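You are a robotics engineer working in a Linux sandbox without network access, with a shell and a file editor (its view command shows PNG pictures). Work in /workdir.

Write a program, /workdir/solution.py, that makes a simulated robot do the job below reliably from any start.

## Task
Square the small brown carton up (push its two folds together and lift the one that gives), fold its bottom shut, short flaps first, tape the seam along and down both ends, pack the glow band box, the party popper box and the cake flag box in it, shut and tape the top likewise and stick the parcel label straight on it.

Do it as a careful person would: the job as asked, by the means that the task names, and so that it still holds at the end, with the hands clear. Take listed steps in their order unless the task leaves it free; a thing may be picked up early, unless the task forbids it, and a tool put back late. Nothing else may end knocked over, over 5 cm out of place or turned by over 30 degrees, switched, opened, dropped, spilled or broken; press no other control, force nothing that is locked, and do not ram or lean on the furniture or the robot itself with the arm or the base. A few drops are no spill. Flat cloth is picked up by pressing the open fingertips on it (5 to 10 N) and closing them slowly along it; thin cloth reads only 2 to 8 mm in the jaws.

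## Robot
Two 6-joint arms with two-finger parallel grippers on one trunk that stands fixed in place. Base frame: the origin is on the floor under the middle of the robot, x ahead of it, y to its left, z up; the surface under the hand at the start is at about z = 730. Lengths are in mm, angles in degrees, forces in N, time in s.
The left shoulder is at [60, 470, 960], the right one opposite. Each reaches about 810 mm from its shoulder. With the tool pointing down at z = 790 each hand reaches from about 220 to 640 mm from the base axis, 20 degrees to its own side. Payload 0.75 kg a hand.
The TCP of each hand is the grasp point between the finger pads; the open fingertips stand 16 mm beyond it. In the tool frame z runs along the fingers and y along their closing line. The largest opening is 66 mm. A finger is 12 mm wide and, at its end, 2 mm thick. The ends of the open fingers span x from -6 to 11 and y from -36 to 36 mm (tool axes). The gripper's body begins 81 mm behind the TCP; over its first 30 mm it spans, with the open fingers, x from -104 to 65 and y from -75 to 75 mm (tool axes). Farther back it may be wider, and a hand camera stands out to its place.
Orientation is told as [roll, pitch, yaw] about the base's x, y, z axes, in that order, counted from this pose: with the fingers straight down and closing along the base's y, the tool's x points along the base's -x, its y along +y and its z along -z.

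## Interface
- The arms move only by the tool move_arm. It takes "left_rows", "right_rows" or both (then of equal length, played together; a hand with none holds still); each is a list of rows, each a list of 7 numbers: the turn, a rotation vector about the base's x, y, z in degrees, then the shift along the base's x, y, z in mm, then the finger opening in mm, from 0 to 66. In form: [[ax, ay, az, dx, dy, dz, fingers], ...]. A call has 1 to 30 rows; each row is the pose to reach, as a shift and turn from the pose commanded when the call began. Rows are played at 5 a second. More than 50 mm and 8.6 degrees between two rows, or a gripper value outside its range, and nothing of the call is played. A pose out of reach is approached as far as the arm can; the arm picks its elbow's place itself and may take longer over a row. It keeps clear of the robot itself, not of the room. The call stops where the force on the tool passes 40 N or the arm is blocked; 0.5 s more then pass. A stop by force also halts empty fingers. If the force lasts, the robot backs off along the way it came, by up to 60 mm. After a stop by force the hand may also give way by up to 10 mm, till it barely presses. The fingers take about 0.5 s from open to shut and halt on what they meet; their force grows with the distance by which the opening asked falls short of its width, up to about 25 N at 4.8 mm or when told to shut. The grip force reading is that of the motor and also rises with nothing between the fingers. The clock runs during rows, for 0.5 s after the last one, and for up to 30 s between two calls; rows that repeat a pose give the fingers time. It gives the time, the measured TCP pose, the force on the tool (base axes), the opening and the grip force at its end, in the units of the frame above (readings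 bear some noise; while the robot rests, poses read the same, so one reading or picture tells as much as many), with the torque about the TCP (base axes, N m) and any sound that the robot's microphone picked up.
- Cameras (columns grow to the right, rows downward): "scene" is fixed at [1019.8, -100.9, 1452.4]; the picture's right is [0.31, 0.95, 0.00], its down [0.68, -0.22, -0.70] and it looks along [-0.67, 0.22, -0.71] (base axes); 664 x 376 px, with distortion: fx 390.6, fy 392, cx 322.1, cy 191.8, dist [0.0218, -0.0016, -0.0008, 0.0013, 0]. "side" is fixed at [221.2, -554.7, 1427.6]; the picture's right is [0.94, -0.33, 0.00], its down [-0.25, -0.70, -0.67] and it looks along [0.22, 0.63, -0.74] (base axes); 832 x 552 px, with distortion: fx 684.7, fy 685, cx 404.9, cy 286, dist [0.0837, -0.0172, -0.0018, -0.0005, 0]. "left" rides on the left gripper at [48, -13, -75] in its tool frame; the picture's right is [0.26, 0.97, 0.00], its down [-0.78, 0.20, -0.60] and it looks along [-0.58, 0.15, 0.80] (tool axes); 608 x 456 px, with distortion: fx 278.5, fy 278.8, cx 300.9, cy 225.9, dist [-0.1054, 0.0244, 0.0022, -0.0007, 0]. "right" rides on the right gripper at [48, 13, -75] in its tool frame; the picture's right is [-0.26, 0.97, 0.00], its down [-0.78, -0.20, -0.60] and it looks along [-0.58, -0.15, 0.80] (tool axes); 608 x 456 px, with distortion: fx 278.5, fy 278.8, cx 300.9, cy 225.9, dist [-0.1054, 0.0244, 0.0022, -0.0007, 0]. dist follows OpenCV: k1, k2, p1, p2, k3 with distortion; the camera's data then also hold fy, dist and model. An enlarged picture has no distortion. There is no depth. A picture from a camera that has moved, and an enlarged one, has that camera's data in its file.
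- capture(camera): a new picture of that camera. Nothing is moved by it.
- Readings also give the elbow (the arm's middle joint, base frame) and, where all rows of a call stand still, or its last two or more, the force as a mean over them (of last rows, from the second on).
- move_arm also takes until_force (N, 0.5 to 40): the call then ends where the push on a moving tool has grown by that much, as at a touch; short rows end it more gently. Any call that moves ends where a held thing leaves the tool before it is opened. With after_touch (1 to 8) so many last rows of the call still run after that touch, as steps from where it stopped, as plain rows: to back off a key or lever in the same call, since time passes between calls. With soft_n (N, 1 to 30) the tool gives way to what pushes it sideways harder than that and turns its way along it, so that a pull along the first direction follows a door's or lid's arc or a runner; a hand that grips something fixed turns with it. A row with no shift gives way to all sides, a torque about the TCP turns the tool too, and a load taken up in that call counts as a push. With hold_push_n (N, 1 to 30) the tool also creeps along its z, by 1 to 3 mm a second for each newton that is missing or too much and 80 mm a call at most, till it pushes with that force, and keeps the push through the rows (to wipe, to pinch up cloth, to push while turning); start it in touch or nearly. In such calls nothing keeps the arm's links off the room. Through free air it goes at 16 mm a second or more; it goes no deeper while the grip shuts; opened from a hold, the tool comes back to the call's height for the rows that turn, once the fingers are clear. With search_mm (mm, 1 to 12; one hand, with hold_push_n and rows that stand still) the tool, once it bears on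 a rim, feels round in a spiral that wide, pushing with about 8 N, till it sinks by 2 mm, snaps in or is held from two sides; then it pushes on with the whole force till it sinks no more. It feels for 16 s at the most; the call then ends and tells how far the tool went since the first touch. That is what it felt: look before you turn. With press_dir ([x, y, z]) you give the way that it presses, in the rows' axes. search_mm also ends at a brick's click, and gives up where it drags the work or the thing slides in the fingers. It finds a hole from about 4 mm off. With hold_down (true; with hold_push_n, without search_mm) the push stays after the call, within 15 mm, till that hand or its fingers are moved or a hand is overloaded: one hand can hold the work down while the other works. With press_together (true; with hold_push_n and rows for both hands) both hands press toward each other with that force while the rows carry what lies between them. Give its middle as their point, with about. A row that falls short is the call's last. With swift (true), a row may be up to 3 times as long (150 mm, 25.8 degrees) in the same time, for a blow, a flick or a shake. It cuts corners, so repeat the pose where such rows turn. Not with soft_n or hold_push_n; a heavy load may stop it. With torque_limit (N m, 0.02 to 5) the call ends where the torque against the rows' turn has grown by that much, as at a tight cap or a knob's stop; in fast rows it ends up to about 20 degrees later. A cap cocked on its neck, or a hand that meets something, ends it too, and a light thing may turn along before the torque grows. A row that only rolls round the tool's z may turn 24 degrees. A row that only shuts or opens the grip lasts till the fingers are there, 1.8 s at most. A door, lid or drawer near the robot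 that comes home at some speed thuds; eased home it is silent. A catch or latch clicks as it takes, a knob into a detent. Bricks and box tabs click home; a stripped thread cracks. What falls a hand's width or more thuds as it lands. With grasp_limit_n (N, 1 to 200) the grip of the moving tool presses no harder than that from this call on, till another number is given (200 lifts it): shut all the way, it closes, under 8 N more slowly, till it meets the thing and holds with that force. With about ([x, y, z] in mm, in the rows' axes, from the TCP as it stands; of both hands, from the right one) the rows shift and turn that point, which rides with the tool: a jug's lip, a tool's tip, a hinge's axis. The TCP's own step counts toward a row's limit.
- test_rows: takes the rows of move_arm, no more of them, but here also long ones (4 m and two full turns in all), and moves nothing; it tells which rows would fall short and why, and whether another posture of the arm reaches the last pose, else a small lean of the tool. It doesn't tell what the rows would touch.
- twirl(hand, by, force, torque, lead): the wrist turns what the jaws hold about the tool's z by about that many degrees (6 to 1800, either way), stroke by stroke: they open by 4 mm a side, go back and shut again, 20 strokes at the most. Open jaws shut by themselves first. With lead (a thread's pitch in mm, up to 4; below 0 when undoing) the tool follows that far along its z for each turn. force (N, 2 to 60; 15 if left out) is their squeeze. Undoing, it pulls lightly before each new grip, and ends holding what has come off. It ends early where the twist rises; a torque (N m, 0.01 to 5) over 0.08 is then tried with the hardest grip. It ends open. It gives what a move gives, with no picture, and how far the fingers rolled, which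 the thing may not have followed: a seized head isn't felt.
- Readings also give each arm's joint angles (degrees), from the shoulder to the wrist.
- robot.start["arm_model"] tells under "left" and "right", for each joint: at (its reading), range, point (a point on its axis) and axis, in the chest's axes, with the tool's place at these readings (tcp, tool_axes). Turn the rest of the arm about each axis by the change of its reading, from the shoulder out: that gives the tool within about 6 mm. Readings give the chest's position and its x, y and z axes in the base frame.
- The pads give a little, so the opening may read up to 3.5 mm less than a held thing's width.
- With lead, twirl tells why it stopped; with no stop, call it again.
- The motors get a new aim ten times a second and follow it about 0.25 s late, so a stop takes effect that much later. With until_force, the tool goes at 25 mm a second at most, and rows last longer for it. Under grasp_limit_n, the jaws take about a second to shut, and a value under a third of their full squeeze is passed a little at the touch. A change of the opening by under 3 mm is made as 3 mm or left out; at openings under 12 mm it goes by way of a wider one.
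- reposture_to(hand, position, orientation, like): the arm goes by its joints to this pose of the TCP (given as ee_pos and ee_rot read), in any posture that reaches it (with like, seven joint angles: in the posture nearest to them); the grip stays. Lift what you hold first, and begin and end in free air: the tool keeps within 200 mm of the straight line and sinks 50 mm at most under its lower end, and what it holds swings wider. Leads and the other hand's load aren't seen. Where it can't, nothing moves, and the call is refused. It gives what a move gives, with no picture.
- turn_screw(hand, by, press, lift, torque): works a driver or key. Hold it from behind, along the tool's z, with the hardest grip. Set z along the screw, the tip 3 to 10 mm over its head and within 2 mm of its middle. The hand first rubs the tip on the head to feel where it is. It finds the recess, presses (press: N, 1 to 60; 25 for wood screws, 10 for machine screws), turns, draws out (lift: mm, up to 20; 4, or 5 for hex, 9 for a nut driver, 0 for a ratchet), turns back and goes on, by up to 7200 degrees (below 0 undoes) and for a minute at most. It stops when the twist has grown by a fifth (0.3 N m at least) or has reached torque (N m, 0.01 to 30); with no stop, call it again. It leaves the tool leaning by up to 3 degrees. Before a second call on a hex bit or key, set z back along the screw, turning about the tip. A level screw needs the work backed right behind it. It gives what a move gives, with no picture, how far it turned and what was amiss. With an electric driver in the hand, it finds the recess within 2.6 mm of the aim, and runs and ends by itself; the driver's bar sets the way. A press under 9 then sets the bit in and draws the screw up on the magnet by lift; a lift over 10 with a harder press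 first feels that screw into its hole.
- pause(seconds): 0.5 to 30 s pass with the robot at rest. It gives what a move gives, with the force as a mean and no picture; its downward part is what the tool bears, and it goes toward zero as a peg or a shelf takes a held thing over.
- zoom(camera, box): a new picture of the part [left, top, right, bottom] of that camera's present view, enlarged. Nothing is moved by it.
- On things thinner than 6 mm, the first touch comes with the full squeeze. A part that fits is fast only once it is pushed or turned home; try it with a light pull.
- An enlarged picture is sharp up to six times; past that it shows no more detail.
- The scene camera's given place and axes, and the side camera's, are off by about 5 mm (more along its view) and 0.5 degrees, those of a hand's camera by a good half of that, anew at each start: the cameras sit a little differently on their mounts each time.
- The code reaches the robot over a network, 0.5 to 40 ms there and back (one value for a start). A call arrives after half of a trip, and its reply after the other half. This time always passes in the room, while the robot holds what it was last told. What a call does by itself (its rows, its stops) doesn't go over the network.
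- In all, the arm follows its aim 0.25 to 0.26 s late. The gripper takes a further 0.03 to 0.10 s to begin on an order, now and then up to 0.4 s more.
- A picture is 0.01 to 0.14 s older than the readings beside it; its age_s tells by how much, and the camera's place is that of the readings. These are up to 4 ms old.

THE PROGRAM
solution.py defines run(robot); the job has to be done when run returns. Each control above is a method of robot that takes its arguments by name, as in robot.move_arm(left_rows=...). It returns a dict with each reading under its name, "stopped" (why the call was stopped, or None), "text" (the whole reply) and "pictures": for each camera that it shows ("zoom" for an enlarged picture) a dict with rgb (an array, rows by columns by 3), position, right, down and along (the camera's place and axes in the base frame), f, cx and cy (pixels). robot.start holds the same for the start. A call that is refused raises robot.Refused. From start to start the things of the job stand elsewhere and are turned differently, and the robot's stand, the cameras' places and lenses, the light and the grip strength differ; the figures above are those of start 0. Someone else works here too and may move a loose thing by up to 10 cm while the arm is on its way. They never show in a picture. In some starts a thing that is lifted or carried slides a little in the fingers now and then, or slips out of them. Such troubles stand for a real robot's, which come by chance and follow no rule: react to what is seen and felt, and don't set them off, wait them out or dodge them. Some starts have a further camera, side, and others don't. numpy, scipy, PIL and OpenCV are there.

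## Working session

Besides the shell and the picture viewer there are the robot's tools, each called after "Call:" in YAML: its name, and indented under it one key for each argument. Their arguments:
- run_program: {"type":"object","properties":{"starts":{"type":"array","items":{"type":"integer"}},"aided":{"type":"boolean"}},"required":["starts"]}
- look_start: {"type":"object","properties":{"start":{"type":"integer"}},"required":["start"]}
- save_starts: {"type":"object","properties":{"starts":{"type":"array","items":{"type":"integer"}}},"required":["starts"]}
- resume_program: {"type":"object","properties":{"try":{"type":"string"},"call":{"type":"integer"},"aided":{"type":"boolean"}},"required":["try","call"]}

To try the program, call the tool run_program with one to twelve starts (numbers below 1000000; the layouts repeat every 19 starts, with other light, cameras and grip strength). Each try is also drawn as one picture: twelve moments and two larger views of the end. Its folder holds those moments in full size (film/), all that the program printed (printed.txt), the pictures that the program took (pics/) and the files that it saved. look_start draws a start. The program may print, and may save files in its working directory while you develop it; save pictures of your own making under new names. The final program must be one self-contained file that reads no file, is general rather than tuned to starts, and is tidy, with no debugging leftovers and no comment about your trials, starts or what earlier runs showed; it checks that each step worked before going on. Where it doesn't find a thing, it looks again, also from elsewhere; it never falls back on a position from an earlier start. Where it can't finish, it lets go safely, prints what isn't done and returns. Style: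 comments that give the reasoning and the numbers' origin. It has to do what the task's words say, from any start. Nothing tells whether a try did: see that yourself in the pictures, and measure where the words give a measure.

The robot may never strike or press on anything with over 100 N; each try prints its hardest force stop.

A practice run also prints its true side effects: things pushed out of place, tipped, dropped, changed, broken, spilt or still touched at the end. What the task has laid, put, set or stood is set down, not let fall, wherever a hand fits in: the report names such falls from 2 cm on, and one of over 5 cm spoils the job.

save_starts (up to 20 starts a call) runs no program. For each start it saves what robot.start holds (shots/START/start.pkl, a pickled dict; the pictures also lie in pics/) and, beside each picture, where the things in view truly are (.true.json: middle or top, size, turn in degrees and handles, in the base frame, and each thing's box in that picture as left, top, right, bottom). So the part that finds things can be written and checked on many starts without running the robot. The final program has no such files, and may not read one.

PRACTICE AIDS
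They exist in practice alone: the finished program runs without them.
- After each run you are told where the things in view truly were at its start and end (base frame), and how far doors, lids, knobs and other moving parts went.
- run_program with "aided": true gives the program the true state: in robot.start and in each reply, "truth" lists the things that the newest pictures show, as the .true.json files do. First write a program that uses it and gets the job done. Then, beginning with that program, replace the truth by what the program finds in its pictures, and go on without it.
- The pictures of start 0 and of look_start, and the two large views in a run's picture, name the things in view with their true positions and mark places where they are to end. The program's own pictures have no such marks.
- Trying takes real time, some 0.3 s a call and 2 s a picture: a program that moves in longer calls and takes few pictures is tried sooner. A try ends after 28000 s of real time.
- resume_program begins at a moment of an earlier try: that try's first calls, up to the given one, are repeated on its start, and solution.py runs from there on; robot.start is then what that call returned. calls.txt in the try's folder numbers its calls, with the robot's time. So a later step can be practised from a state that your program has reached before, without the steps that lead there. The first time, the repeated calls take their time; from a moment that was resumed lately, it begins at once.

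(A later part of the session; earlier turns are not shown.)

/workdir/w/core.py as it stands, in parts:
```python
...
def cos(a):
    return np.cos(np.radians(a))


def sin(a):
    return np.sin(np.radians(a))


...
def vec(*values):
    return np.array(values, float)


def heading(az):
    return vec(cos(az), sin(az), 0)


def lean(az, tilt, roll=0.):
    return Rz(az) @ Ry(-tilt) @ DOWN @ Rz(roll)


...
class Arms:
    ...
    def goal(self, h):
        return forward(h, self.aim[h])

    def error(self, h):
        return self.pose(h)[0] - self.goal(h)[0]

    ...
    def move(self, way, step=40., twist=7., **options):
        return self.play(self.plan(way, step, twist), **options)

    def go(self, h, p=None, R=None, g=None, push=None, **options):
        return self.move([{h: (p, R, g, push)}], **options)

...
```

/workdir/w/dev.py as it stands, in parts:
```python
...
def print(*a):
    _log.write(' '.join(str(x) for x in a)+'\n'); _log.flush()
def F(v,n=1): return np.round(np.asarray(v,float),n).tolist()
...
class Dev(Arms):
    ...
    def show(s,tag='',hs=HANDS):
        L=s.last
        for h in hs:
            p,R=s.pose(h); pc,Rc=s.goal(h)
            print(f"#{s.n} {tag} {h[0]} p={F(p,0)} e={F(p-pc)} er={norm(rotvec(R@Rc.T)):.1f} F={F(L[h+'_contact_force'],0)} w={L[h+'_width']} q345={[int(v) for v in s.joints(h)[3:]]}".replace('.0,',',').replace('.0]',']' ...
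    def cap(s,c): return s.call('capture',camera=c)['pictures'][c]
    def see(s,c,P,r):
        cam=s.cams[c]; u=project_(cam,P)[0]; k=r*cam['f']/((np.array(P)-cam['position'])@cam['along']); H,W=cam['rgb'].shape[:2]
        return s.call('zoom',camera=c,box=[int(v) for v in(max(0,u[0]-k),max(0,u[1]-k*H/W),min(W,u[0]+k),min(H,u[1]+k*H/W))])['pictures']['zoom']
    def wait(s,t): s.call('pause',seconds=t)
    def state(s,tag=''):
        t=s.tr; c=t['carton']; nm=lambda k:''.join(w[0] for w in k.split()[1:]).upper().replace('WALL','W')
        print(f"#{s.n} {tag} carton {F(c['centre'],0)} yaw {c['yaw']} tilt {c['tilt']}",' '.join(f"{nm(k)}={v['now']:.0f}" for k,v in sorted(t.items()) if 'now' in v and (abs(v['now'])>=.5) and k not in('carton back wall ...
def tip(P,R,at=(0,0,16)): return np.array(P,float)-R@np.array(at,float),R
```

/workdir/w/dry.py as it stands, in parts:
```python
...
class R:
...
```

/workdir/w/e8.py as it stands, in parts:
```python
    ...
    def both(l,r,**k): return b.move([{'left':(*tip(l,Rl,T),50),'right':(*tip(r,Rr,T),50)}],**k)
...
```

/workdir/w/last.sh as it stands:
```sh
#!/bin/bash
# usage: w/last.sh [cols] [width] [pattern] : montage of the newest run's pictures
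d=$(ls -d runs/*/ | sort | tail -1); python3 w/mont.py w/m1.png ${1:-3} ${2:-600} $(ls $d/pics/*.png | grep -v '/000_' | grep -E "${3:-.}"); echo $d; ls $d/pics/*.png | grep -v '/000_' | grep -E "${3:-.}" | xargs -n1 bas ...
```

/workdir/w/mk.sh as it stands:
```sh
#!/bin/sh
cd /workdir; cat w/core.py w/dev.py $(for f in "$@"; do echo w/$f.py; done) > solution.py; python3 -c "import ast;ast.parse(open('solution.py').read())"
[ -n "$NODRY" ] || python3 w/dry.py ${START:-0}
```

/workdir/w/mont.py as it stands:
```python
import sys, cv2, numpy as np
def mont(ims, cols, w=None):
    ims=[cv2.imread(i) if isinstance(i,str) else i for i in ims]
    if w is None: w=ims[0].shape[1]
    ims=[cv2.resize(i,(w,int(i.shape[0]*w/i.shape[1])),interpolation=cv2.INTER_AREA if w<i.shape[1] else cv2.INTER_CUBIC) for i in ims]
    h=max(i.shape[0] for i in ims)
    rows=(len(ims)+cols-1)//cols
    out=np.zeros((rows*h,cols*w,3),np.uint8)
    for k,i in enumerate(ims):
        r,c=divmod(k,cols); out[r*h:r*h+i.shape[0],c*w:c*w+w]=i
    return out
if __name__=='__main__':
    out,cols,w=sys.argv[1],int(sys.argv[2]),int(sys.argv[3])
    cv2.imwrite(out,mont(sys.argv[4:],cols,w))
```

View /workdir/w/m1.png

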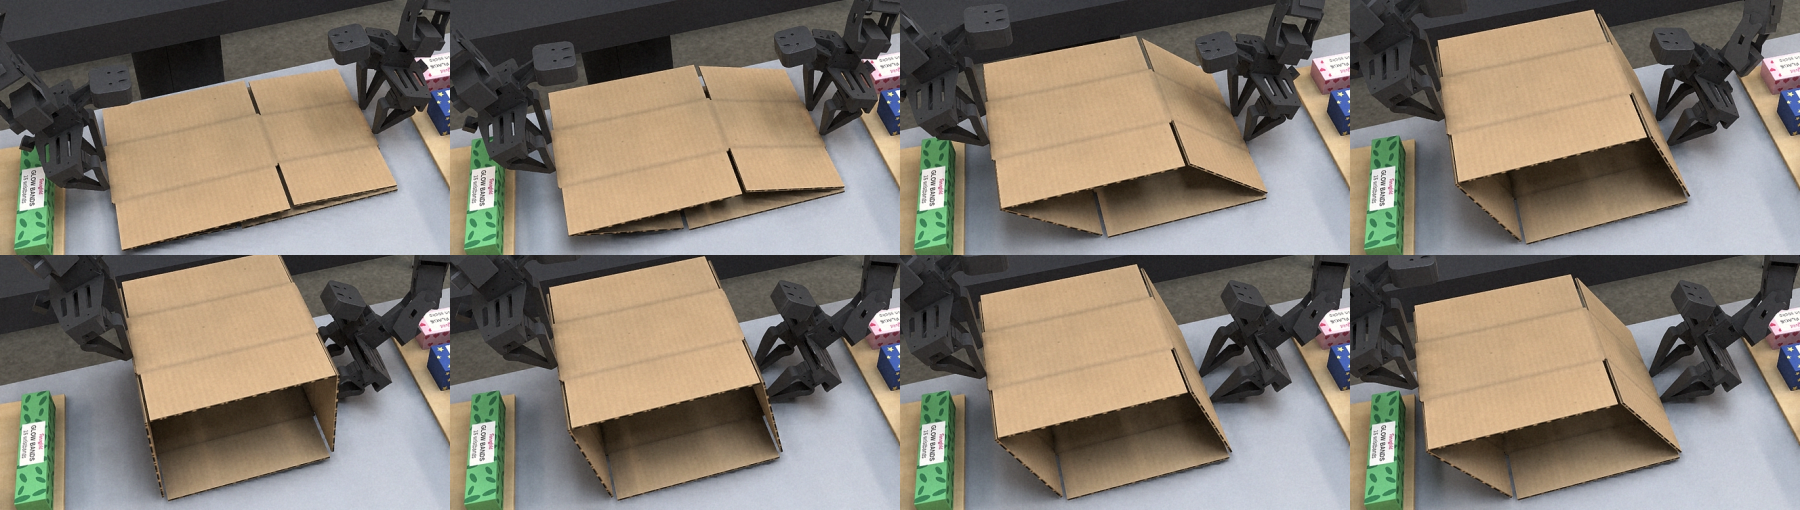

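```bash
cd /workdir
cat > w/e14.py <<'E'
def run(robot):
    b=Dev(robot,resume=('022_start0',33)); u=heading(88); P=b.goal('right')[0]-150*(-cos(60)*u+sin(60)*Z); v=heading(-2)
    def at(a,f=0): return {'right':(P+150*(-cos(a)*u+sin(a)*Z),None,None,f*(u-Z)*.7)}
    def st(t): b.cap('scene'); b.state(t); print('   e',F(b.error('right')),F(b.error('left')))
    for a in(52,44): b.move([at(a)],step=8); st(a)
    b.move([at(a,6) for a in(50,60,70,80,90,100)],step=8); st(100)
    for k in range(3): b.wait(30); st('wait')
    for a in(80,70,60,52,44,36): b.move([at(a)],step=8); st(a)
    b.wait(20); st('wait')
E
w/mk.sh e14 | tail -3
```

```text
dry ok 26
```

Call:
resume_program:
  try: "022_start0"
  call: 33
  aided: true

```text
start 0: the program ran to its end; ended at 168 s after 26 calls; force stops 0; side effects: ship carton left is still touched; picture: runs/023_start0/film.png
truly, at the start (base frame, mm): small brown carton middle [415.0, 80.0, 732.0], turned -111.0 degrees; glow band box middle [407.0, -246.0, 757.0], turned -5.0 degrees; small brown carton inside top [373.0, 96.0, 808.0], turned -111.0 degrees; party popper box middle [438.0, 362.0, 760.0], turned -93.0 degrees; cake flag box middle [353.0, 366.0, 755.0], turned -93.0 degrees; parcel label middle [553.0, 355.0, 814.0], turned -93.0 degrees; small brown carton back wall middle [361.0, -60.0, 741.0], turned to 178.0 degrees (shut 90.0, open 0.0); small brown carton right wall middle [348.0, -93.0, 734.0], turned to 2.0 degrees (shut 90.0, open 0.0); small brown carton back bottom flap middle [278.0, -28.0, 741.0], turned to 0.0 degrees (shut 90.0, open 0.0); small brown carton back top flap middle [444.0, -92.0, 741.0], turned to 0.0 degrees (shut 90.0, open 0.0); small brown carton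 right bottom flap middle [269.0, -62.0, 734.0], turned to -0.0 degrees (shut 90.0, open 0.0); small brown carton right top flap middle [427.0, -124.0, 734.0], turned to -0.0 degrees (shut 90.0, open 0.0); order board middle [478.0, 360.0, 734.0], turned -93.0 degrees; label feeder middle [579.0, 354.0, 776.0], turned -93.0 degrees; yellow birthday t-shirt middle [400.0, 619.0, 758.0], its own corners (two of the hem, then the upper outer ends) [[337.0, 637.0, 732.0], [366.0, 550.0, 732.0], [396.0, 523.0, 731.0], [356.0, 701.0, 731.0]], the middle of its top edge [500.0, 598.0, 732.0], 20% lying open; small brown carton front bottom flap middle [332.0, 112.0, 732.0], turned to 0.0 degrees (shut 90.0, open 0.0)
truly, at the end (base frame, mm): small brown carton middle [393.0, 8.0, 734.0], turned -91.0 degrees; glow band box middle [407.0, -246.0, 757.0], turned -5.0 degrees; small brown carton inside top [348.0, 7.0, 811.0], turned -91.0 degrees; party popper box middle [438.0, 362.0, 760.0], turned -93.0 degrees; cake flag box middle [353.0, 366.0, 755.0], turned -93.0 degrees; parcel label middle [553.0, 355.0, 814.0], turned -93.0 degrees; small brown carton left wall middle [394.0, 72.0, 798.0], turned to 51.9 degrees (shut 90.0, open 0.0); small brown carton right wall middle [389.0, -151.0, 790.0], turned to 51.9 degrees (shut 90.0, open 0.0); small brown carton left bottom flap middle [309.0, 74.0, 798.0], turned to 0.0 degrees (shut 90.0, open 0.0); small brown carton left top flap middle [479.0, 70.0, 798.0], turned to 0.0 degrees (shut 90.0, open 0.0); small brown carton right bottom flap middle [305.0, -149.0, 790.0], turned to -0.0 degrees (shut 90.0, open 0.0); small brown carton right top flap middle [474.0, -152.0, 790.0], turned to -0.0 degrees (shut 90.0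, open 0.0); small brown carton front bottom flap middle [304.0, 10.0, 734.0], turned to 0.0 degrees (shut 90.0, open 0.0); small brown carton back wall middle [391.0, -87.0, 854.0], turned to 128.1 degrees (shut 90.0, open 0.0); small brown carton front top flap middle [481.0, 7.0, 735.0], turned to 0.4 degrees (shut 90.0, open 0.0); tape gun board middle [459.0, -341.0, 734.0], turned -95.0 degrees
truly, parts that move: small brown carton back wall turns from 90 (shut) to 0 (open) degrees: 178 at the start, 77.4 to 178 on the way, 128.1 at the end; small brown carton right wall turns from 90 (shut) to 0 (open) degrees: 2 at the start, 2 to 102.6 on the way, 51.9 at the end; small brown carton back bottom flap turns from 90 (shut) to 0 (open) degrees: 0 at the start, 0 to 0 on the way, 0 at the end; small brown carton back top flap turns from 90 (shut) to 0 (open) degrees: 0 at the start, 0 to 0 on the way, 0 at the end; small brown carton right bottom flap turns from 90 (shut) to 0 (open) degrees: -0 at the start, -0 to -0 on the way, -0 at the end; small brown carton right top flap turns from 90 (shut) to 0 (open) degrees: -0 at the start, -0 to -0 on the way, -0 at the end; small brown carton front bottom flap turns from 90 (shut) to 0 (open) degrees: 0 at the start, 0 to 0 on the way, 0 at the end; small brown carton left wall turns from 90 (shut) to 0 (open) degrees: 2 at the start, 2 to 102.6 on the way, 51.9 at the end
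```

```bash
cd /workdir && cat runs/023_start0/log.txt | cut -c1-200 | paste - -
```

```text
#35 52 carton [392.0, 11.0, 735.0] yaw -92.0 tilt 1 LW=52 RW=52	   e [-1.0, -0.6, -0.4] [-0.7, 1.9, -0.2]
#37 44 carton [392.0, 11.0, 735.0] yaw -92.0 tilt 1 LW=43 RW=43	   e [-1.0, -0.9, -1.6] [-0.7, 1.9, -0.2]
#39 100 carton [392.0, 10.0, 736.0] yaw -91.0 tilt 2 LW=102 RW=102	   e [-1.6, 1.5, 4.0] [-0.7, 1.9, -0.2]
#41 wait carton [393.0, 10.0, 736.0] yaw -91.0 tilt 2 LW=102 RW=102	   e [-0.2, 2.2, 3.7] [-0.7, 1.9, -0.3]
#43 wait carton [393.0, 10.0, 736.0] yaw -91.0 tilt 2 LW=102 RW=102	   e [0.1, 2.3, 3.7] [-0.6, 1.9, -0.3]
#45 wait carton [393.0, 9.0, 736.0] yaw -91.0 tilt 2 LW=103 RW=103	   e [0.2, 2.3, 3.6] [-0.6, 1.9, -0.3]
#47 80 carton [393.0, 9.0, 735.0] yaw -91.0 tilt 2 LW=81 RW=81	   e [0.6, -1.4, 2.2] [-0.7, 1.9, -0.3]
#49 70 carton [393.0, 9.0, 735.0] yaw -91.0 tilt 2 LW=70 RW=70	   e [0.1, -2.2, 0.7] [-0.9, 1.7, -0.3]
#51 60 carton [393.0, 9.0, 735.0] yaw -91.0 tilt 1 LW=60 RW=60	   e [-0.3, -1.6, 0.3] [-1.1, 1.5, -0.3]
#53 52 carton [393.0, 9.0, 734.0] yaw -91.0 tilt 1 LW=52 RW=52	   e [-0.3, -0.9, 0.1] [-1.3, 1.4, -0.2]
#55 44 carton [393.0, 9.0, 734.0] yaw -91.0 tilt 1 LW=52 RW=52	   e [-0.2, -0.9, -0.5] [-1.4, 1.3, -0.2]
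#57 36 carton [393.0, 9.0, 734.0] yaw -91.0 tilt 1 LW=52 RW=52	   e [-0.3, -2.5, 0.4] [-1.5, 1.3, -0.2]
#59 wait carton [393.0, 8.0, 734.0] yaw -91.0 tilt 1 LW=52 RW=52	   e [-2.1, -4.4, -2.6] [-2.1, 0.6, -0.2]
```

```bash
cd /workdir
cat > w/e14.py <<'E'
def run(robot):
    b=Dev(robot,resume=('022_start0',24)); u=heading(88); p,R=b.goal('right'); T=vec(-5,0,16); P=p+R@T-150*Z
    def at(a,f,th,l=22,up=0): return {'right':(*tip(P+150*(-cos(a)*u+sin(a)*Z)+up*Z,lean(88,l),T),None,f*(sin(th)*u-cos(th)*Z))}
    def st(t): b.see('scene',vec(400,60,800),300); b.state(t); b.show(t,['right'])
    b.move([at(95,10,30),at(102,13,12)],step=8); st(102)
    L=b.goal('left')[0]; b.go('left',L+15*u+10*Z,push=0*u,step=8); b.go('left',L+130*u+130*Z); st('left gone')
    b.move([at(110,12,10),at(120,10,8,18)],step=8); st(120)
    b.move([at(130,9,8,15),at(138,8,8,12)],step=8); st(138)
    b.move([at(a,f,8,l) for a,f,l in((130,6,14),(120,5,16),(110,4,18),(100,3,20),(92,1,22))],step=8); st(92)
    b.move([at(80,0,0,up=15)],step=8); st('off'); b.wait(20); st('wait')
E
w/mk.sh e14 | tail -3
```

```text
dry ok 15
```

Call:
resume_program:
  try: "022_start0"
  call: 24
  aided: true

```text
start 0: the program ran to its end; ended at 63 s after 15 calls; force stops 0; side effects: none; picture: runs/024_start0/film.png
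truly, at the start (base frame, mm): small brown carton middle [415.0, 80.0, 732.0], turned -111.0 degrees; glow band box middle [407.0, -246.0, 757.0], turned -5.0 degrees; small brown carton inside top [373.0, 96.0, 808.0], turned -111.0 degrees; party popper box middle [438.0, 362.0, 760.0], turned -93.0 degrees; cake flag box middle [353.0, 366.0, 755.0], turned -93.0 degrees; parcel label middle [553.0, 355.0, 814.0], turned -93.0 degrees; small brown carton back wall middle [361.0, -60.0, 741.0], turned to 178.0 degrees (shut 90.0, open 0.0); small brown carton right wall middle [348.0, -93.0, 734.0], turned to 2.0 degrees (shut 90.0, open 0.0); small brown carton back bottom flap middle [278.0, -28.0, 741.0], turned to 0.0 degrees (shut 90.0, open 0.0); small brown carton back top flap middle [444.0, -92.0, 741.0], turned to 0.0 degrees (shut 90.0, open 0.0); small brown carton right bottom flap middle [269.0, -62.0, 734.0], turned to -0.0 degrees (shut 90.0, open 0.0); small brown carton right top flap middle [427.0, -124.0, 734.0], turned to -0.0 degrees (shut 90.0, open 0.0); order board middle [478.0, 360.0, 734.0], turned -93.0 degrees; label feeder middle [579.0, 354.0, 776.0], turned -93.0 degrees; yellow birthday t-shirt middle [400.0, 619.0, 758.0], its own corners (two of the hem, then the upper outer ends) [[337.0, 637.0, 732.0], [366.0, 550.0, 732.0], [396.0, 523.0, 731.0], [356.0, 701.0, 731.0]], the middle of its top edge [500.0, 598.0, 732.0], 20% lying open; small brown carton front bottom flap middle [332.0, 112.0, 732.0], turned to 0.0 degrees (shut 90.0, open 0.0)
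truly, at the end (base frame, mm): small brown carton middle [397.0, 170.0, 732.0], turned -92.0 degrees; glow band box middle [407.0, -246.0, 757.0], turned -5.0 degrees; small brown carton inside top [353.0, 172.0, 808.0], turned -92.0 degrees; party popper box middle [438.0, 362.0, 760.0], turned -93.0 degrees; cake flag box middle [353.0, 366.0, 755.0], turned -93.0 degrees; parcel label middle [553.0, 355.0, 814.0], turned -93.0 degrees; small brown carton left wall middle [400.0, 236.0, 795.0], turned to 52.7 degrees (shut 90.0, open 0.0); small brown carton left bottom flap middle [315.0, 239.0, 795.0], turned to -0.0 degrees (shut 90.0, open 0.0); small brown carton left top flap middle [485.0, 233.0, 794.0], turned to 0.7 degrees (shut 90.0, open 0.0); small brown carton back wall middle [394.0, 79.0, 855.0], turned to 127.3 degrees (shut 90.0, open 0.0); order board middle [478.0, 360.0, 734.0], turned -93.0 degrees; small brown carton right wall middle [392.0, 13.0, 792.0], turned to 52.7 degrees (shut 90.0, open 0.0); small brown carton front bottom flap middle [308.0, 173.0, 732.0], turned to 0.0 degrees (shut 90.0, open 0.0); small brown carton front top flap middle [486.0, 167.0, 732.0], turned to 0.4 degrees (shut 90.0, open 0.0); small brown carton back bottom flap middle [305.0, 82.0, 855.0], turned to 0.0 degrees (shut 90.0, open 0.0); small brown carton right bottom flap middle [307.0, 16.0, 792.0], turned to -0.0 degrees (shut 90.0, open 0.0)
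truly, parts that move: small brown carton back wall turns from 90 (shut) to 0 (open) degrees: 178 at the start, 77.6 to 178 on the way, 127.3 at the end; small brown carton right wall turns from 90 (shut) to 0 (open) degrees: 2 at the start, 2 to 102.4 on the way, 52.7 at the end; small brown carton back bottom flap turns from 90 (shut) to 0 (open) degrees: 0 at the start, 0 to 0 on the way, 0 at the end; small brown carton back top flap turns from 90 (shut) to 0 (open) degrees: 0 at the start, 0 to 0 on the way, 0 at the end; small brown carton right bottom flap turns from 90 (shut) to 0 (open) degrees: -0 at the start, -0 to -0 on the way, -0 at the end; small brown carton right top flap turns from 90 (shut) to 0 (open) degrees: -0 at the start, -0 to -0 on the way, -0 at the end; small brown carton front bottom flap turns from 90 (shut) to 0 (open) degrees: 0 at the start, 0 to 0 on the way, 0 at the end; small brown carton left wall turns from 90 (shut) to 0 (open) degrees: 2 at the start, 2 to 102.4 on the way, 52.7 at the end
```

```bash
cd /workdir && cat runs/024_start0/log.txt | cut -c1-200 | sed -E 's/ w=.*//; s/ p=[^ ]*//' | paste - -; w/last.sh 4 450 zoom
```

```text
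#26 102 carton [393.0, 10.0, 736.0] yaw -91.0 tilt 2 LW=102 RW=102	#26 102 r e=[-1.8,-2.2,4.8] er=0.3 F=[-11,-15,14]
#29 left gone carton [393.0, 9.0, 732.0] yaw -91.0 tilt 0 LW=102 RW=102	#29 left gone r e=[-2.4,2.3,3.7] er=0.5 F=[-4,-3,13]
#31 120 carton [395.0, 124.0, 732.0] yaw -91.0 tilt 0 LW=74 RW=74	#31 120 r e=[-3.7,-4.2,-11] er=1.8 F=[-9,-10,-0]
#33 138 carton [397.0, 170.0, 732.0] yaw -92.0 tilt 0 LTF=1 LW=73 RW=73	#33 138 r e=[-2.4,-4.4,-8.3] er=1.4 F=[-10,-14,-0]
#35 92 carton [397.0, 170.0, 732.0] yaw -92.0 tilt 0 LTF=1 LW=53 RW=53	#35 92 r e=[-0.3,-1.4,-3.3] er=0.6 F=[9,9,-1]
#37 off carton [397.0, 170.0, 732.0] yaw -92.0 tilt 0 LTF=1 LW=53 RW=53	#37 off r e=[-0.1,-0.9,-0.7] er=0.5 F=[9,7,-3]
#39 wait carton [397.0, 170.0, 732.0] yaw -92.0 tilt 0 LTF=1 LW=53 RW=53	#39 wait r e=[-1.5,-2.4,1.1] er=0.6 F=[3,2,-2]
runs/024_start0/
031_zoom.png 033_zoom.png 037_zoom.png 039_zoom.png 041_zoom.png 044_zoom.png 046_zoom.png 049_zoom.png 
```

View /workdir/w/m1.png

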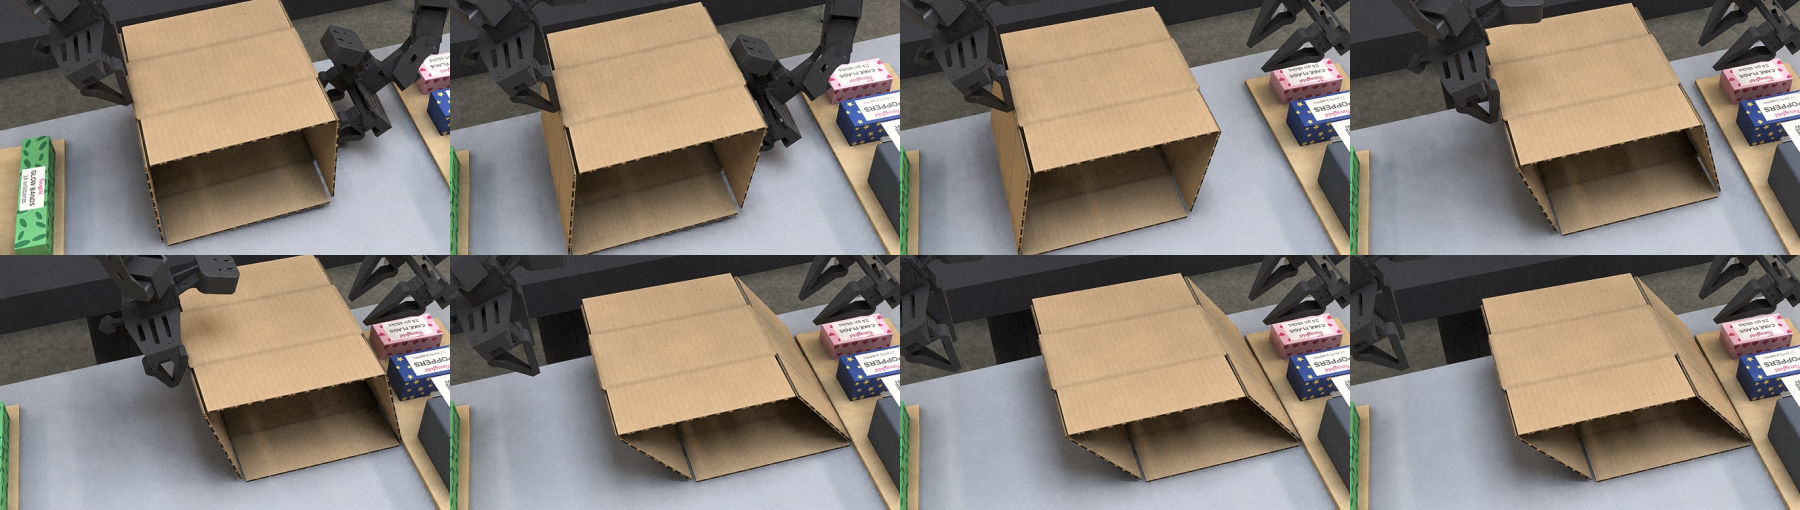

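```bash
cd /workdir; ls; ls w; wc -l w/*.py
```

```text
pics
runs
shots
solution.py
start0
w
an1.py
an2.py
an3.py
an4.py
an5.py
base.py
bot.py
core.py
dev.py
dry.py
e1.py
e10.py
e11.py
e12.py
e13.py
e14.py
e2.py
e3.py
e4.py
e5.py
e6.py
e7.py
e8.py
e9.py
gunlib.py
last.sh
lay.py
m1.png
m2.png
mk.sh
mont.py
ortho.py
sfm.py
   11 w/an1.py
   32 w/an2.py
   18 w/an3.py
   18 w/an4.py
    9 w/an5.py
  102 w/base.py
   93 w/bot.py
  259 w/core.py
   53 w/dev.py
   33 w/dry.py
   15 w/e1.py
   20 w/e10.py
   26 w/e11.py
   16 w/e12.py
   19 w/e13.py
   10 w/e14.py
   31 w/e2.py
   15 w/e3.py
   14 w/e4.py
   10 w/e5.py
   18 w/e6.py
   17 w/e7.py
   15 w/e8.py
   14 w/e9.py
   13 w/gunlib.py
   21 w/lay.py
   14 w/mont.py
   10 w/ortho.py
   73 w/sfm.py
  999 total
```

```bash
cd /workdir; cat w/core.py; cat w/dev.py; cat w/mk.sh; cat w/last.sh
```

```text
import numpy as np, cv2
from scipy.spatial.transform import Rotation
from scipy.optimize import least_squares

HANDS = ('left', 'right')
X, Y, Z = np.eye(3)
DOWN = np.diag([-1., 1, -1])
TABLE = 730.


class Trouble(Exception):
    """A step that did not work and cannot be mended."""


def turn(vector):
    return Rotation.from_rotvec(np.asarray(vector, float), degrees=True).as_matrix()


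def rotvec(R):
    return Rotation.from_matrix(R).as_rotvec(degrees=True)


def Rx(a):
    c, s = cos(a), sin(a)
    return np.array([[1, 0, 0], [0, c, -s], [0, s, c]])


def Ry(a):
    c, s = cos(a), sin(a)
    return np.array([[c, 0, s], [0, 1, 0], [-s, 0, c]])


def Rz(a):
    c, s = cos(a), sin(a)
    return np.array([[c, -s, 0], [s, c, 0], [0, 0, 1]])


def cos(a):
    return np.cos(np.radians(a))


def sin(a):
    return np.sin(np.radians(a))


def atan2(y, x):
    return np.degrees(np.arctan2(y, x))


def wrap(a, period=360.):
    return (a + period / 2) % period - period / 2


def norm(v):
    return float(np.linalg.norm(v))


def unit(v):
    return np.asarray(v, float) / norm(v)


def vec(*values):
    return np.array(values, float)


def heading(az):
    return vec(cos(az), sin(az), 0)


def lean(az, tilt, roll=0.):
    return Rz(az) @ Ry(-tilt) @ DOWN @ Rz(roll)


def tool(z, y):
    z = unit(z)
    y = unit(y - z * (z @ y))
    return np.column_stack([np.cross(y, z), y, z])


SIGN = {'left': -1, 'right': 1}
LIMITS = np.array([[-175, 175], [-104, 70], [2, 178], [-175, 175], [-105, 126], [-175, 175]], float)
STIFFNESS = np.array([3.6, 7., 5.5, 1.3, 2., 1.])
UPPER, KINK, FORE, HAND = np.hypot(60, 300), atan2(60, 300), 300., 199.7


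def shoulder(h):
    return vec(60, -470 * SIGN[h], 960)


def links(h, q):
    s = SIGN[h]
    upper = Rz(s * q[0]) @ Ry(q[1])
    fore = upper @ Ry(q[2])
    elbow = shoulder(h) + upper @ vec(60, 0, 300)
    wrist = elbow + FORE * fore[:, 2]
    R = fore @ Rz(s * q[3]) @ Ry(q[4]) @ Rz(s * q[5])
    return elbow, wrist, wrist + HAND * R[:, 2], R


def forward(h, q):
    return links(h, q)[2:]


def inverse(h, p, R, near=None):
    s = SIGN[h]
    w = p - HAND * R[:, 2] - shoulder(h)
    c = (w @ w - UPPER ** 2 - FORE ** 2) / (2 * UPPER * FORE)
    if abs(c) > 1:
        return None
    bend, waist = np.degrees(np.arccos(c)), atan2(w[1], w[0])
    rise = atan2(np.hypot(w[0], w[1]), w[2]) - atan2(FORE * sin(bend), UPPER + FORE * c)
    M = (Rz(waist) @ Ry(rise + bend)).T @ R
    q = vec(s * waist, rise - KINK, bend + KINK, s * atan2(M[1, 2], M[0, 2]),
            np.degrees(np.arccos(np.clip(M[2, 2], -1, 1))), s * atan2(M[2, 1], -M[2, 0]))
    if near is None:
        return q
    options = [q, q * vec(1, 1, 1, 1, -1, 1) + vec(0, 0, 0, 180, 0, 180)]
    options = [near + wrap(o - near) for o in options]
    return min(options, key=lambda o: np.abs(o - near).sum())


def give(h, q, force):
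    if not np.any(force):
        return np.zeros(6)
    p = forward(h, q)[0]
    levers = np.array([forward(h, q + step)[0] - p for step in np.eye(6) * .01]) / np.radians(.01) / 1000
    return levers @ force / STIFFNESS


def margin(q):
    return -180. if q is None else float(min((q - LIMITS[:, 0]).min(), (LIMITS[:, 1] - q).min()))


class Arms:
    def __init__(self, robot):
        self.robot, self.last = robot, robot.start
        self.offset = {h: np.zeros(6) for h in HANDS}
        self.grip = {h: self.last[h + '_width'] for h in HANDS}
        self.aim, self.push, self.sent, self.sense, self.trim = {}, {}, {}, {}, {}
        for h in HANDS:
            self.adopt(h)

    def call(self, name, **arguments):
        self.last = getattr(self.robot, name)(**arguments)
        return self.last

    def reading(self, h):
        coarse = np.delete(np.array(self.last[h + '_joint angles'], float), 2)
        R = Rotation.from_euler('xyz', self.last[h + '_ee_rot'], degrees=True).as_matrix() @ DOWN
        fine = inverse(h, np.array(self.last[h + '_ee_pos'], float), R, coarse)
        return coarse if fine is None or np.abs(fine - coarse).max() > .5 else fine

    def joints(self, h):
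        return self.reading(h) + self.offset[h]

    def pose(self, h):
        return forward(h, self.joints(h))

    def goal(self, h):
        return forward(h, self.aim[h])

    def error(self, h):
        return self.pose(h)[0] - self.goal(h)[0]

    def width(self, h):
        return self.last[h + '_width']

    def adopt(self, h):
        self.aim[h], self.sent[h] = self.joints(h), self.reading(h)
        self.sense[h], self.trim[h], self.push[h] = np.zeros(6), np.zeros(6), np.zeros(3)

    def lag(self, h, q, sense):
        out = np.hypot(*(links(h, q)[1] - shoulder(h))[:2])
        middle = vec(0, .11 + .0023 * out, .385, 0, .075, 0)
        band = vec(.205, .62 + .00077 * out, .505, .3, .295, .3)
        return middle - sense * band + self.trim[h]

    def jump(self, h, p, R):
        q = inverse(h, p, R)
        if margin(q) < 2:
            raise Trouble(f'the {h} arm does not reach {np.round(p)}')
        self.jump_joints(h, q)

    def jump_joints(self, h, q):
        sense, self.trim[h] = np.sign(q - self.aim[h]), np.zeros(6)
        sent = q - self.offset[h] - self.lag(h, q, sense)
        p, R = forward(h, sent)
        self.call('reposture_to', hand=h, position=p.tolist(), like=np.insert(sent, 2, 0).tolist(),
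                  orientation=Rotation.from_matrix(R @ DOWN).as_euler('xyz', degrees=True).tolist())
        self.aim[h], self.sent[h], self.sense[h] = q, sent, sense

    def plan(self, way, step, twist):
        hands = [h for h in HANDS if any(h in stop for stop in way)]
        now = {h: (*self.goal(h), self.grip[h], self.push[h]) for h in hands}
        q, rows = dict(self.aim), []
        for stop in way:
            to = {h: [a if b is None else b for a, b in zip(now[h], (*stop.get(h, ()), *[None] * 4))] for h in hands}
            spin = {h: rotvec(to[h][1] @ now[h][1].T) for h in hands}
            count = int(max(max(norm(to[h][0] - now[h][0]) / step, norm(spin[h]) / twist, norm(to[h][3] - now[h][3]) / 4) for h in hands) - 1e-6) + 1
            for t in np.arange(1, count + 1) / count:
                for h in hands:
                    p = now[h][0] + t * (to[h][0] - now[h][0])
                    q[h] = inverse(h, p, turn(t * spin[h]) @ now[h][1], q[h])
                    if q[h] is None or margin(q[h] - self.offset[h]) < 1:
                        raise Trouble(f'the {h} arm does not reach {np.round(p)} {q[h]}')
                rows.append({h: (q[h], *(now[h][k] + t * (to[h][k] - now[h][k]) for k in (2, 3))) for h in hands})
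            now = to
        return rows

    def play(self, rows, **options):
        hands = list(rows[0])
        sent, sense, steps = dict(self.sent), dict(self.sense), []
        wish = {h: self.aim[h] + give(h, self.aim[h], self.push[h]) for h in hands}
        for row in rows:
            before = dict(sent)
            for h, (q, _, push) in row.items():
                q = q + give(h, q, push)
                sense[h] = np.clip(sense[h] + (q - wish[h]) / .05, -1, 1)
                wish[h], sent[h] = q, q - self.offset[h] - self.lag(h, q, sense[h])
            ends = [(forward(h, before[h]), forward(h, sent[h])) for h in hands]
            parts = int(max(max(norm(b[0] - a[0]) / 49, norm(rotvec(b[1] @ a[1].T)) / 8.4) for a, b in ends)) + 1
            for t in np.arange(1, parts + 1) / parts:
                steps.append({h: (before[h] + t * (sent[h] - before[h]), sense[h], *row[h]) for h in hands})
        for first in range(0, len(steps), 30):
            batch, arguments = steps[first:first + 30], {}
            for h in hands:
                p0, R0 = forward(h, self.sent[h])
                poses = [(*forward(h, s[h][0]), s[h][3]) for s in batch]
                arguments[h + '_rows'] = [np.r_[rotvec(R @ R0.T), p - p0, g].tolist() for p, R, g in poses]
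                self.sent[h], self.sense[h], self.aim[h], self.grip[h], self.push[h] = batch[-1][h]
            if self.call('move_arm', **arguments, **options)['stopped']:
                for h in hands:
                    self.adopt(h)
                return False
        return True

    def move(self, way, step=40., twist=7., **options):
        return self.play(self.plan(way, step, twist), **options)

    def go(self, h, p=None, R=None, g=None, push=None, **options):
        return self.move([{h: (p, R, g, push)}], **options)

    def shift(self, h, by, **options):
        return self.go(h, self.goal(h)[0] + by, **options)

    def settle(self, *hands, within=.7, tries=3):
        for _ in range(tries):
            off = [h for h in hands if norm(self.error(h)) > within]
            if not off:
                break
            back, there = {}, {}
            for h in off:
                miss = self.aim[h] - self.joints(h)
                side = np.where(self.sense[h] < 0, -1., 1.)
                again = (miss * side < -.03) | (np.abs(self.sense[h]) < 1)
                self.trim[h] = self.trim[h] - np.clip(miss, -.6, .6)
                back[h] = (self.aim[h] - .4 * side * again, self.grip[h], self.push[h])
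                there[h] = (self.aim[h], self.grip[h], self.push[h])
            self.play([back, back, there])
import pickle, os, sys, json, copy, time
_log=open('log.txt','w') if os.getcwd().startswith('/workdir/runs') else sys.stdout
def print(*a):
    _log.write(' '.join(str(x) for x in a)+'\n'); _log.flush()
def F(v,n=1): return np.round(np.asarray(v,float),n).tolist()
CAL0={'right':dict(off=np.array([0.33,0.25,-0.48,-2.8,0.79,-1.61]),dt=np.array([.75,-.17,-1.75]),dr=np.array([-.12,.15,0])),
      'left':dict(off=np.array([-.36,-.09,-.24,1.88,-1.42,-.19]),dt=np.array([2.26,-1.6,-2.97]),dr=np.array([-.07,.25,0]))}
def project_(cam,P):
    P=np.atleast_2d(P)-np.array(cam['position']); z=P@np.array(cam['along']); x=P@np.array(cam['right'])/z; y=P@np.array(cam['down'])/z
    if 'dist' in cam:
        k1,k2,p1,p2,k3=cam['dist']; r=x*x+y*y; d=1+k1*r+k2*r*r+k3*r**3
        x,y=x*d+2*p1*x*y+p2*(r+2*x*x),y*d+p1*(r+2*y*y)+2*p2*x*y
    return np.column_stack([cam['f']*x+cam['cx'],cam.get('fy',cam['f'])*y+cam['cy']])
class Dev(Arms):
    def __init__(s,robot,resume=None,cal=CAL0):
        s.n=0; s.tr={}; s.hist={}; s.reads={}; s.mem={}; s.cams=dict(robot.start['pictures'])
        super().__init__(robot)
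        if cal:
            s.offset={h:cal[h]['off'] for h in HANDS}
            for h in HANDS: s.adopt(h)
        if resume:
            d=pickle.load(open(f'/workdir/runs/{resume[0]}/state.pkl','rb')); s.n=resume[1]; s.cams=d['cams']
            s.__dict__.update(copy.deepcopy(d['hist'][s.n])); s.hist={k:v for k,v in d['hist'].items() if k<=s.n}
        s.note(robot.start)
    def note(s,r):
        for t in r.get('truth',[]): s.tr[t['name'].replace('small brown ','')]=t
    def save(s):
        s.hist[s.n]=copy.deepcopy({k:getattr(s,k) for k in('aim','push','sent','sense','trim','grip','offset','mem','tr')})
        s.reads[s.n]={h:(s.joints(h),s.last[h+'_contact_force']) for h in HANDS}; pickle.dump(dict(hist=s.hist,cams=s.cams,reads=s.reads),open('state.pkl','wb'))
    def call(s,name,**a):
        r=getattr(s.robot,name)(**a); s.n+=1; s.note(r)
        if name not in('capture','zoom'):
            s.last=r
            if r['stopped']: print(f'#{s.n} STOPPED',r['stopped'])
            for l in r['text'].split('\n'):
                if 'ound' in l or 'hear' in l: print(f'#{s.n} SOUND',l[:200])
        s.save(); return r
    def jump_joints(s,h,q): super().jump_joints(h,q); s.save()
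    def play(s,rows,**k): r=super().play(rows,**k); s.save(); return r
    def show(s,tag='',hs=HANDS):
        L=s.last
        for h in hs:
            p,R=s.pose(h); pc,Rc=s.goal(h)
            print(f"#{s.n} {tag} {h[0]} p={F(p,0)} e={F(p-pc)} er={norm(rotvec(R@Rc.T)):.1f} F={F(L[h+'_contact_force'],0)} w={L[h+'_width']} q345={[int(v) for v in s.joints(h)[3:]]}".replace('.0,',',').replace('.0]',']').replace(', ',','))
    def cap(s,c): return s.call('capture',camera=c)['pictures'][c]
    def see(s,c,P,r):
        cam=s.cams[c]; u=project_(cam,P)[0]; k=r*cam['f']/((np.array(P)-cam['position'])@cam['along']); H,W=cam['rgb'].shape[:2]
        return s.call('zoom',camera=c,box=[int(v) for v in(max(0,u[0]-k),max(0,u[1]-k*H/W),min(W,u[0]+k),min(H,u[1]+k*H/W))])['pictures']['zoom']
    def wait(s,t): s.call('pause',seconds=t)
    def state(s,tag=''):
        t=s.tr; c=t['carton']; nm=lambda k:''.join(w[0] for w in k.split()[1:]).upper().replace('WALL','W')
        print(f"#{s.n} {tag} carton {F(c['centre'],0)} yaw {c['yaw']} tilt {c['tilt']}",' '.join(f"{nm(k)}={v['now']:.0f}" for k,v in sorted(t.items()) if 'now' in v and (abs(v['now'])>=.5) and k not in('carton back wall',)))
def tip(P,R,at=(0,0,16)): return np.array(P,float)-R@np.array(at,float),R
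#!/bin/sh
cd /workdir; cat w/core.py w/dev.py $(for f in "$@"; do echo w/$f.py; done) > solution.py; python3 -c "import ast;ast.parse(open('solution.py').read())"
[ -n "$NODRY" ] || python3 w/dry.py ${START:-0}
#!/bin/bash
# usage: w/last.sh [cols] [width] [pattern] : montage of the newest run's pictures
d=$(ls -d runs/*/ | sort | tail -1); python3 w/mont.py w/m1.png ${1:-3} ${2:-600} $(ls $d/pics/*.png | grep -v '/000_' | grep -E "${3:-.}"); echo $d; ls $d/pics/*.png | grep -v '/000_' | grep -E "${3:-.}" | xargs -n1 basename | tr '\n' ' '
```

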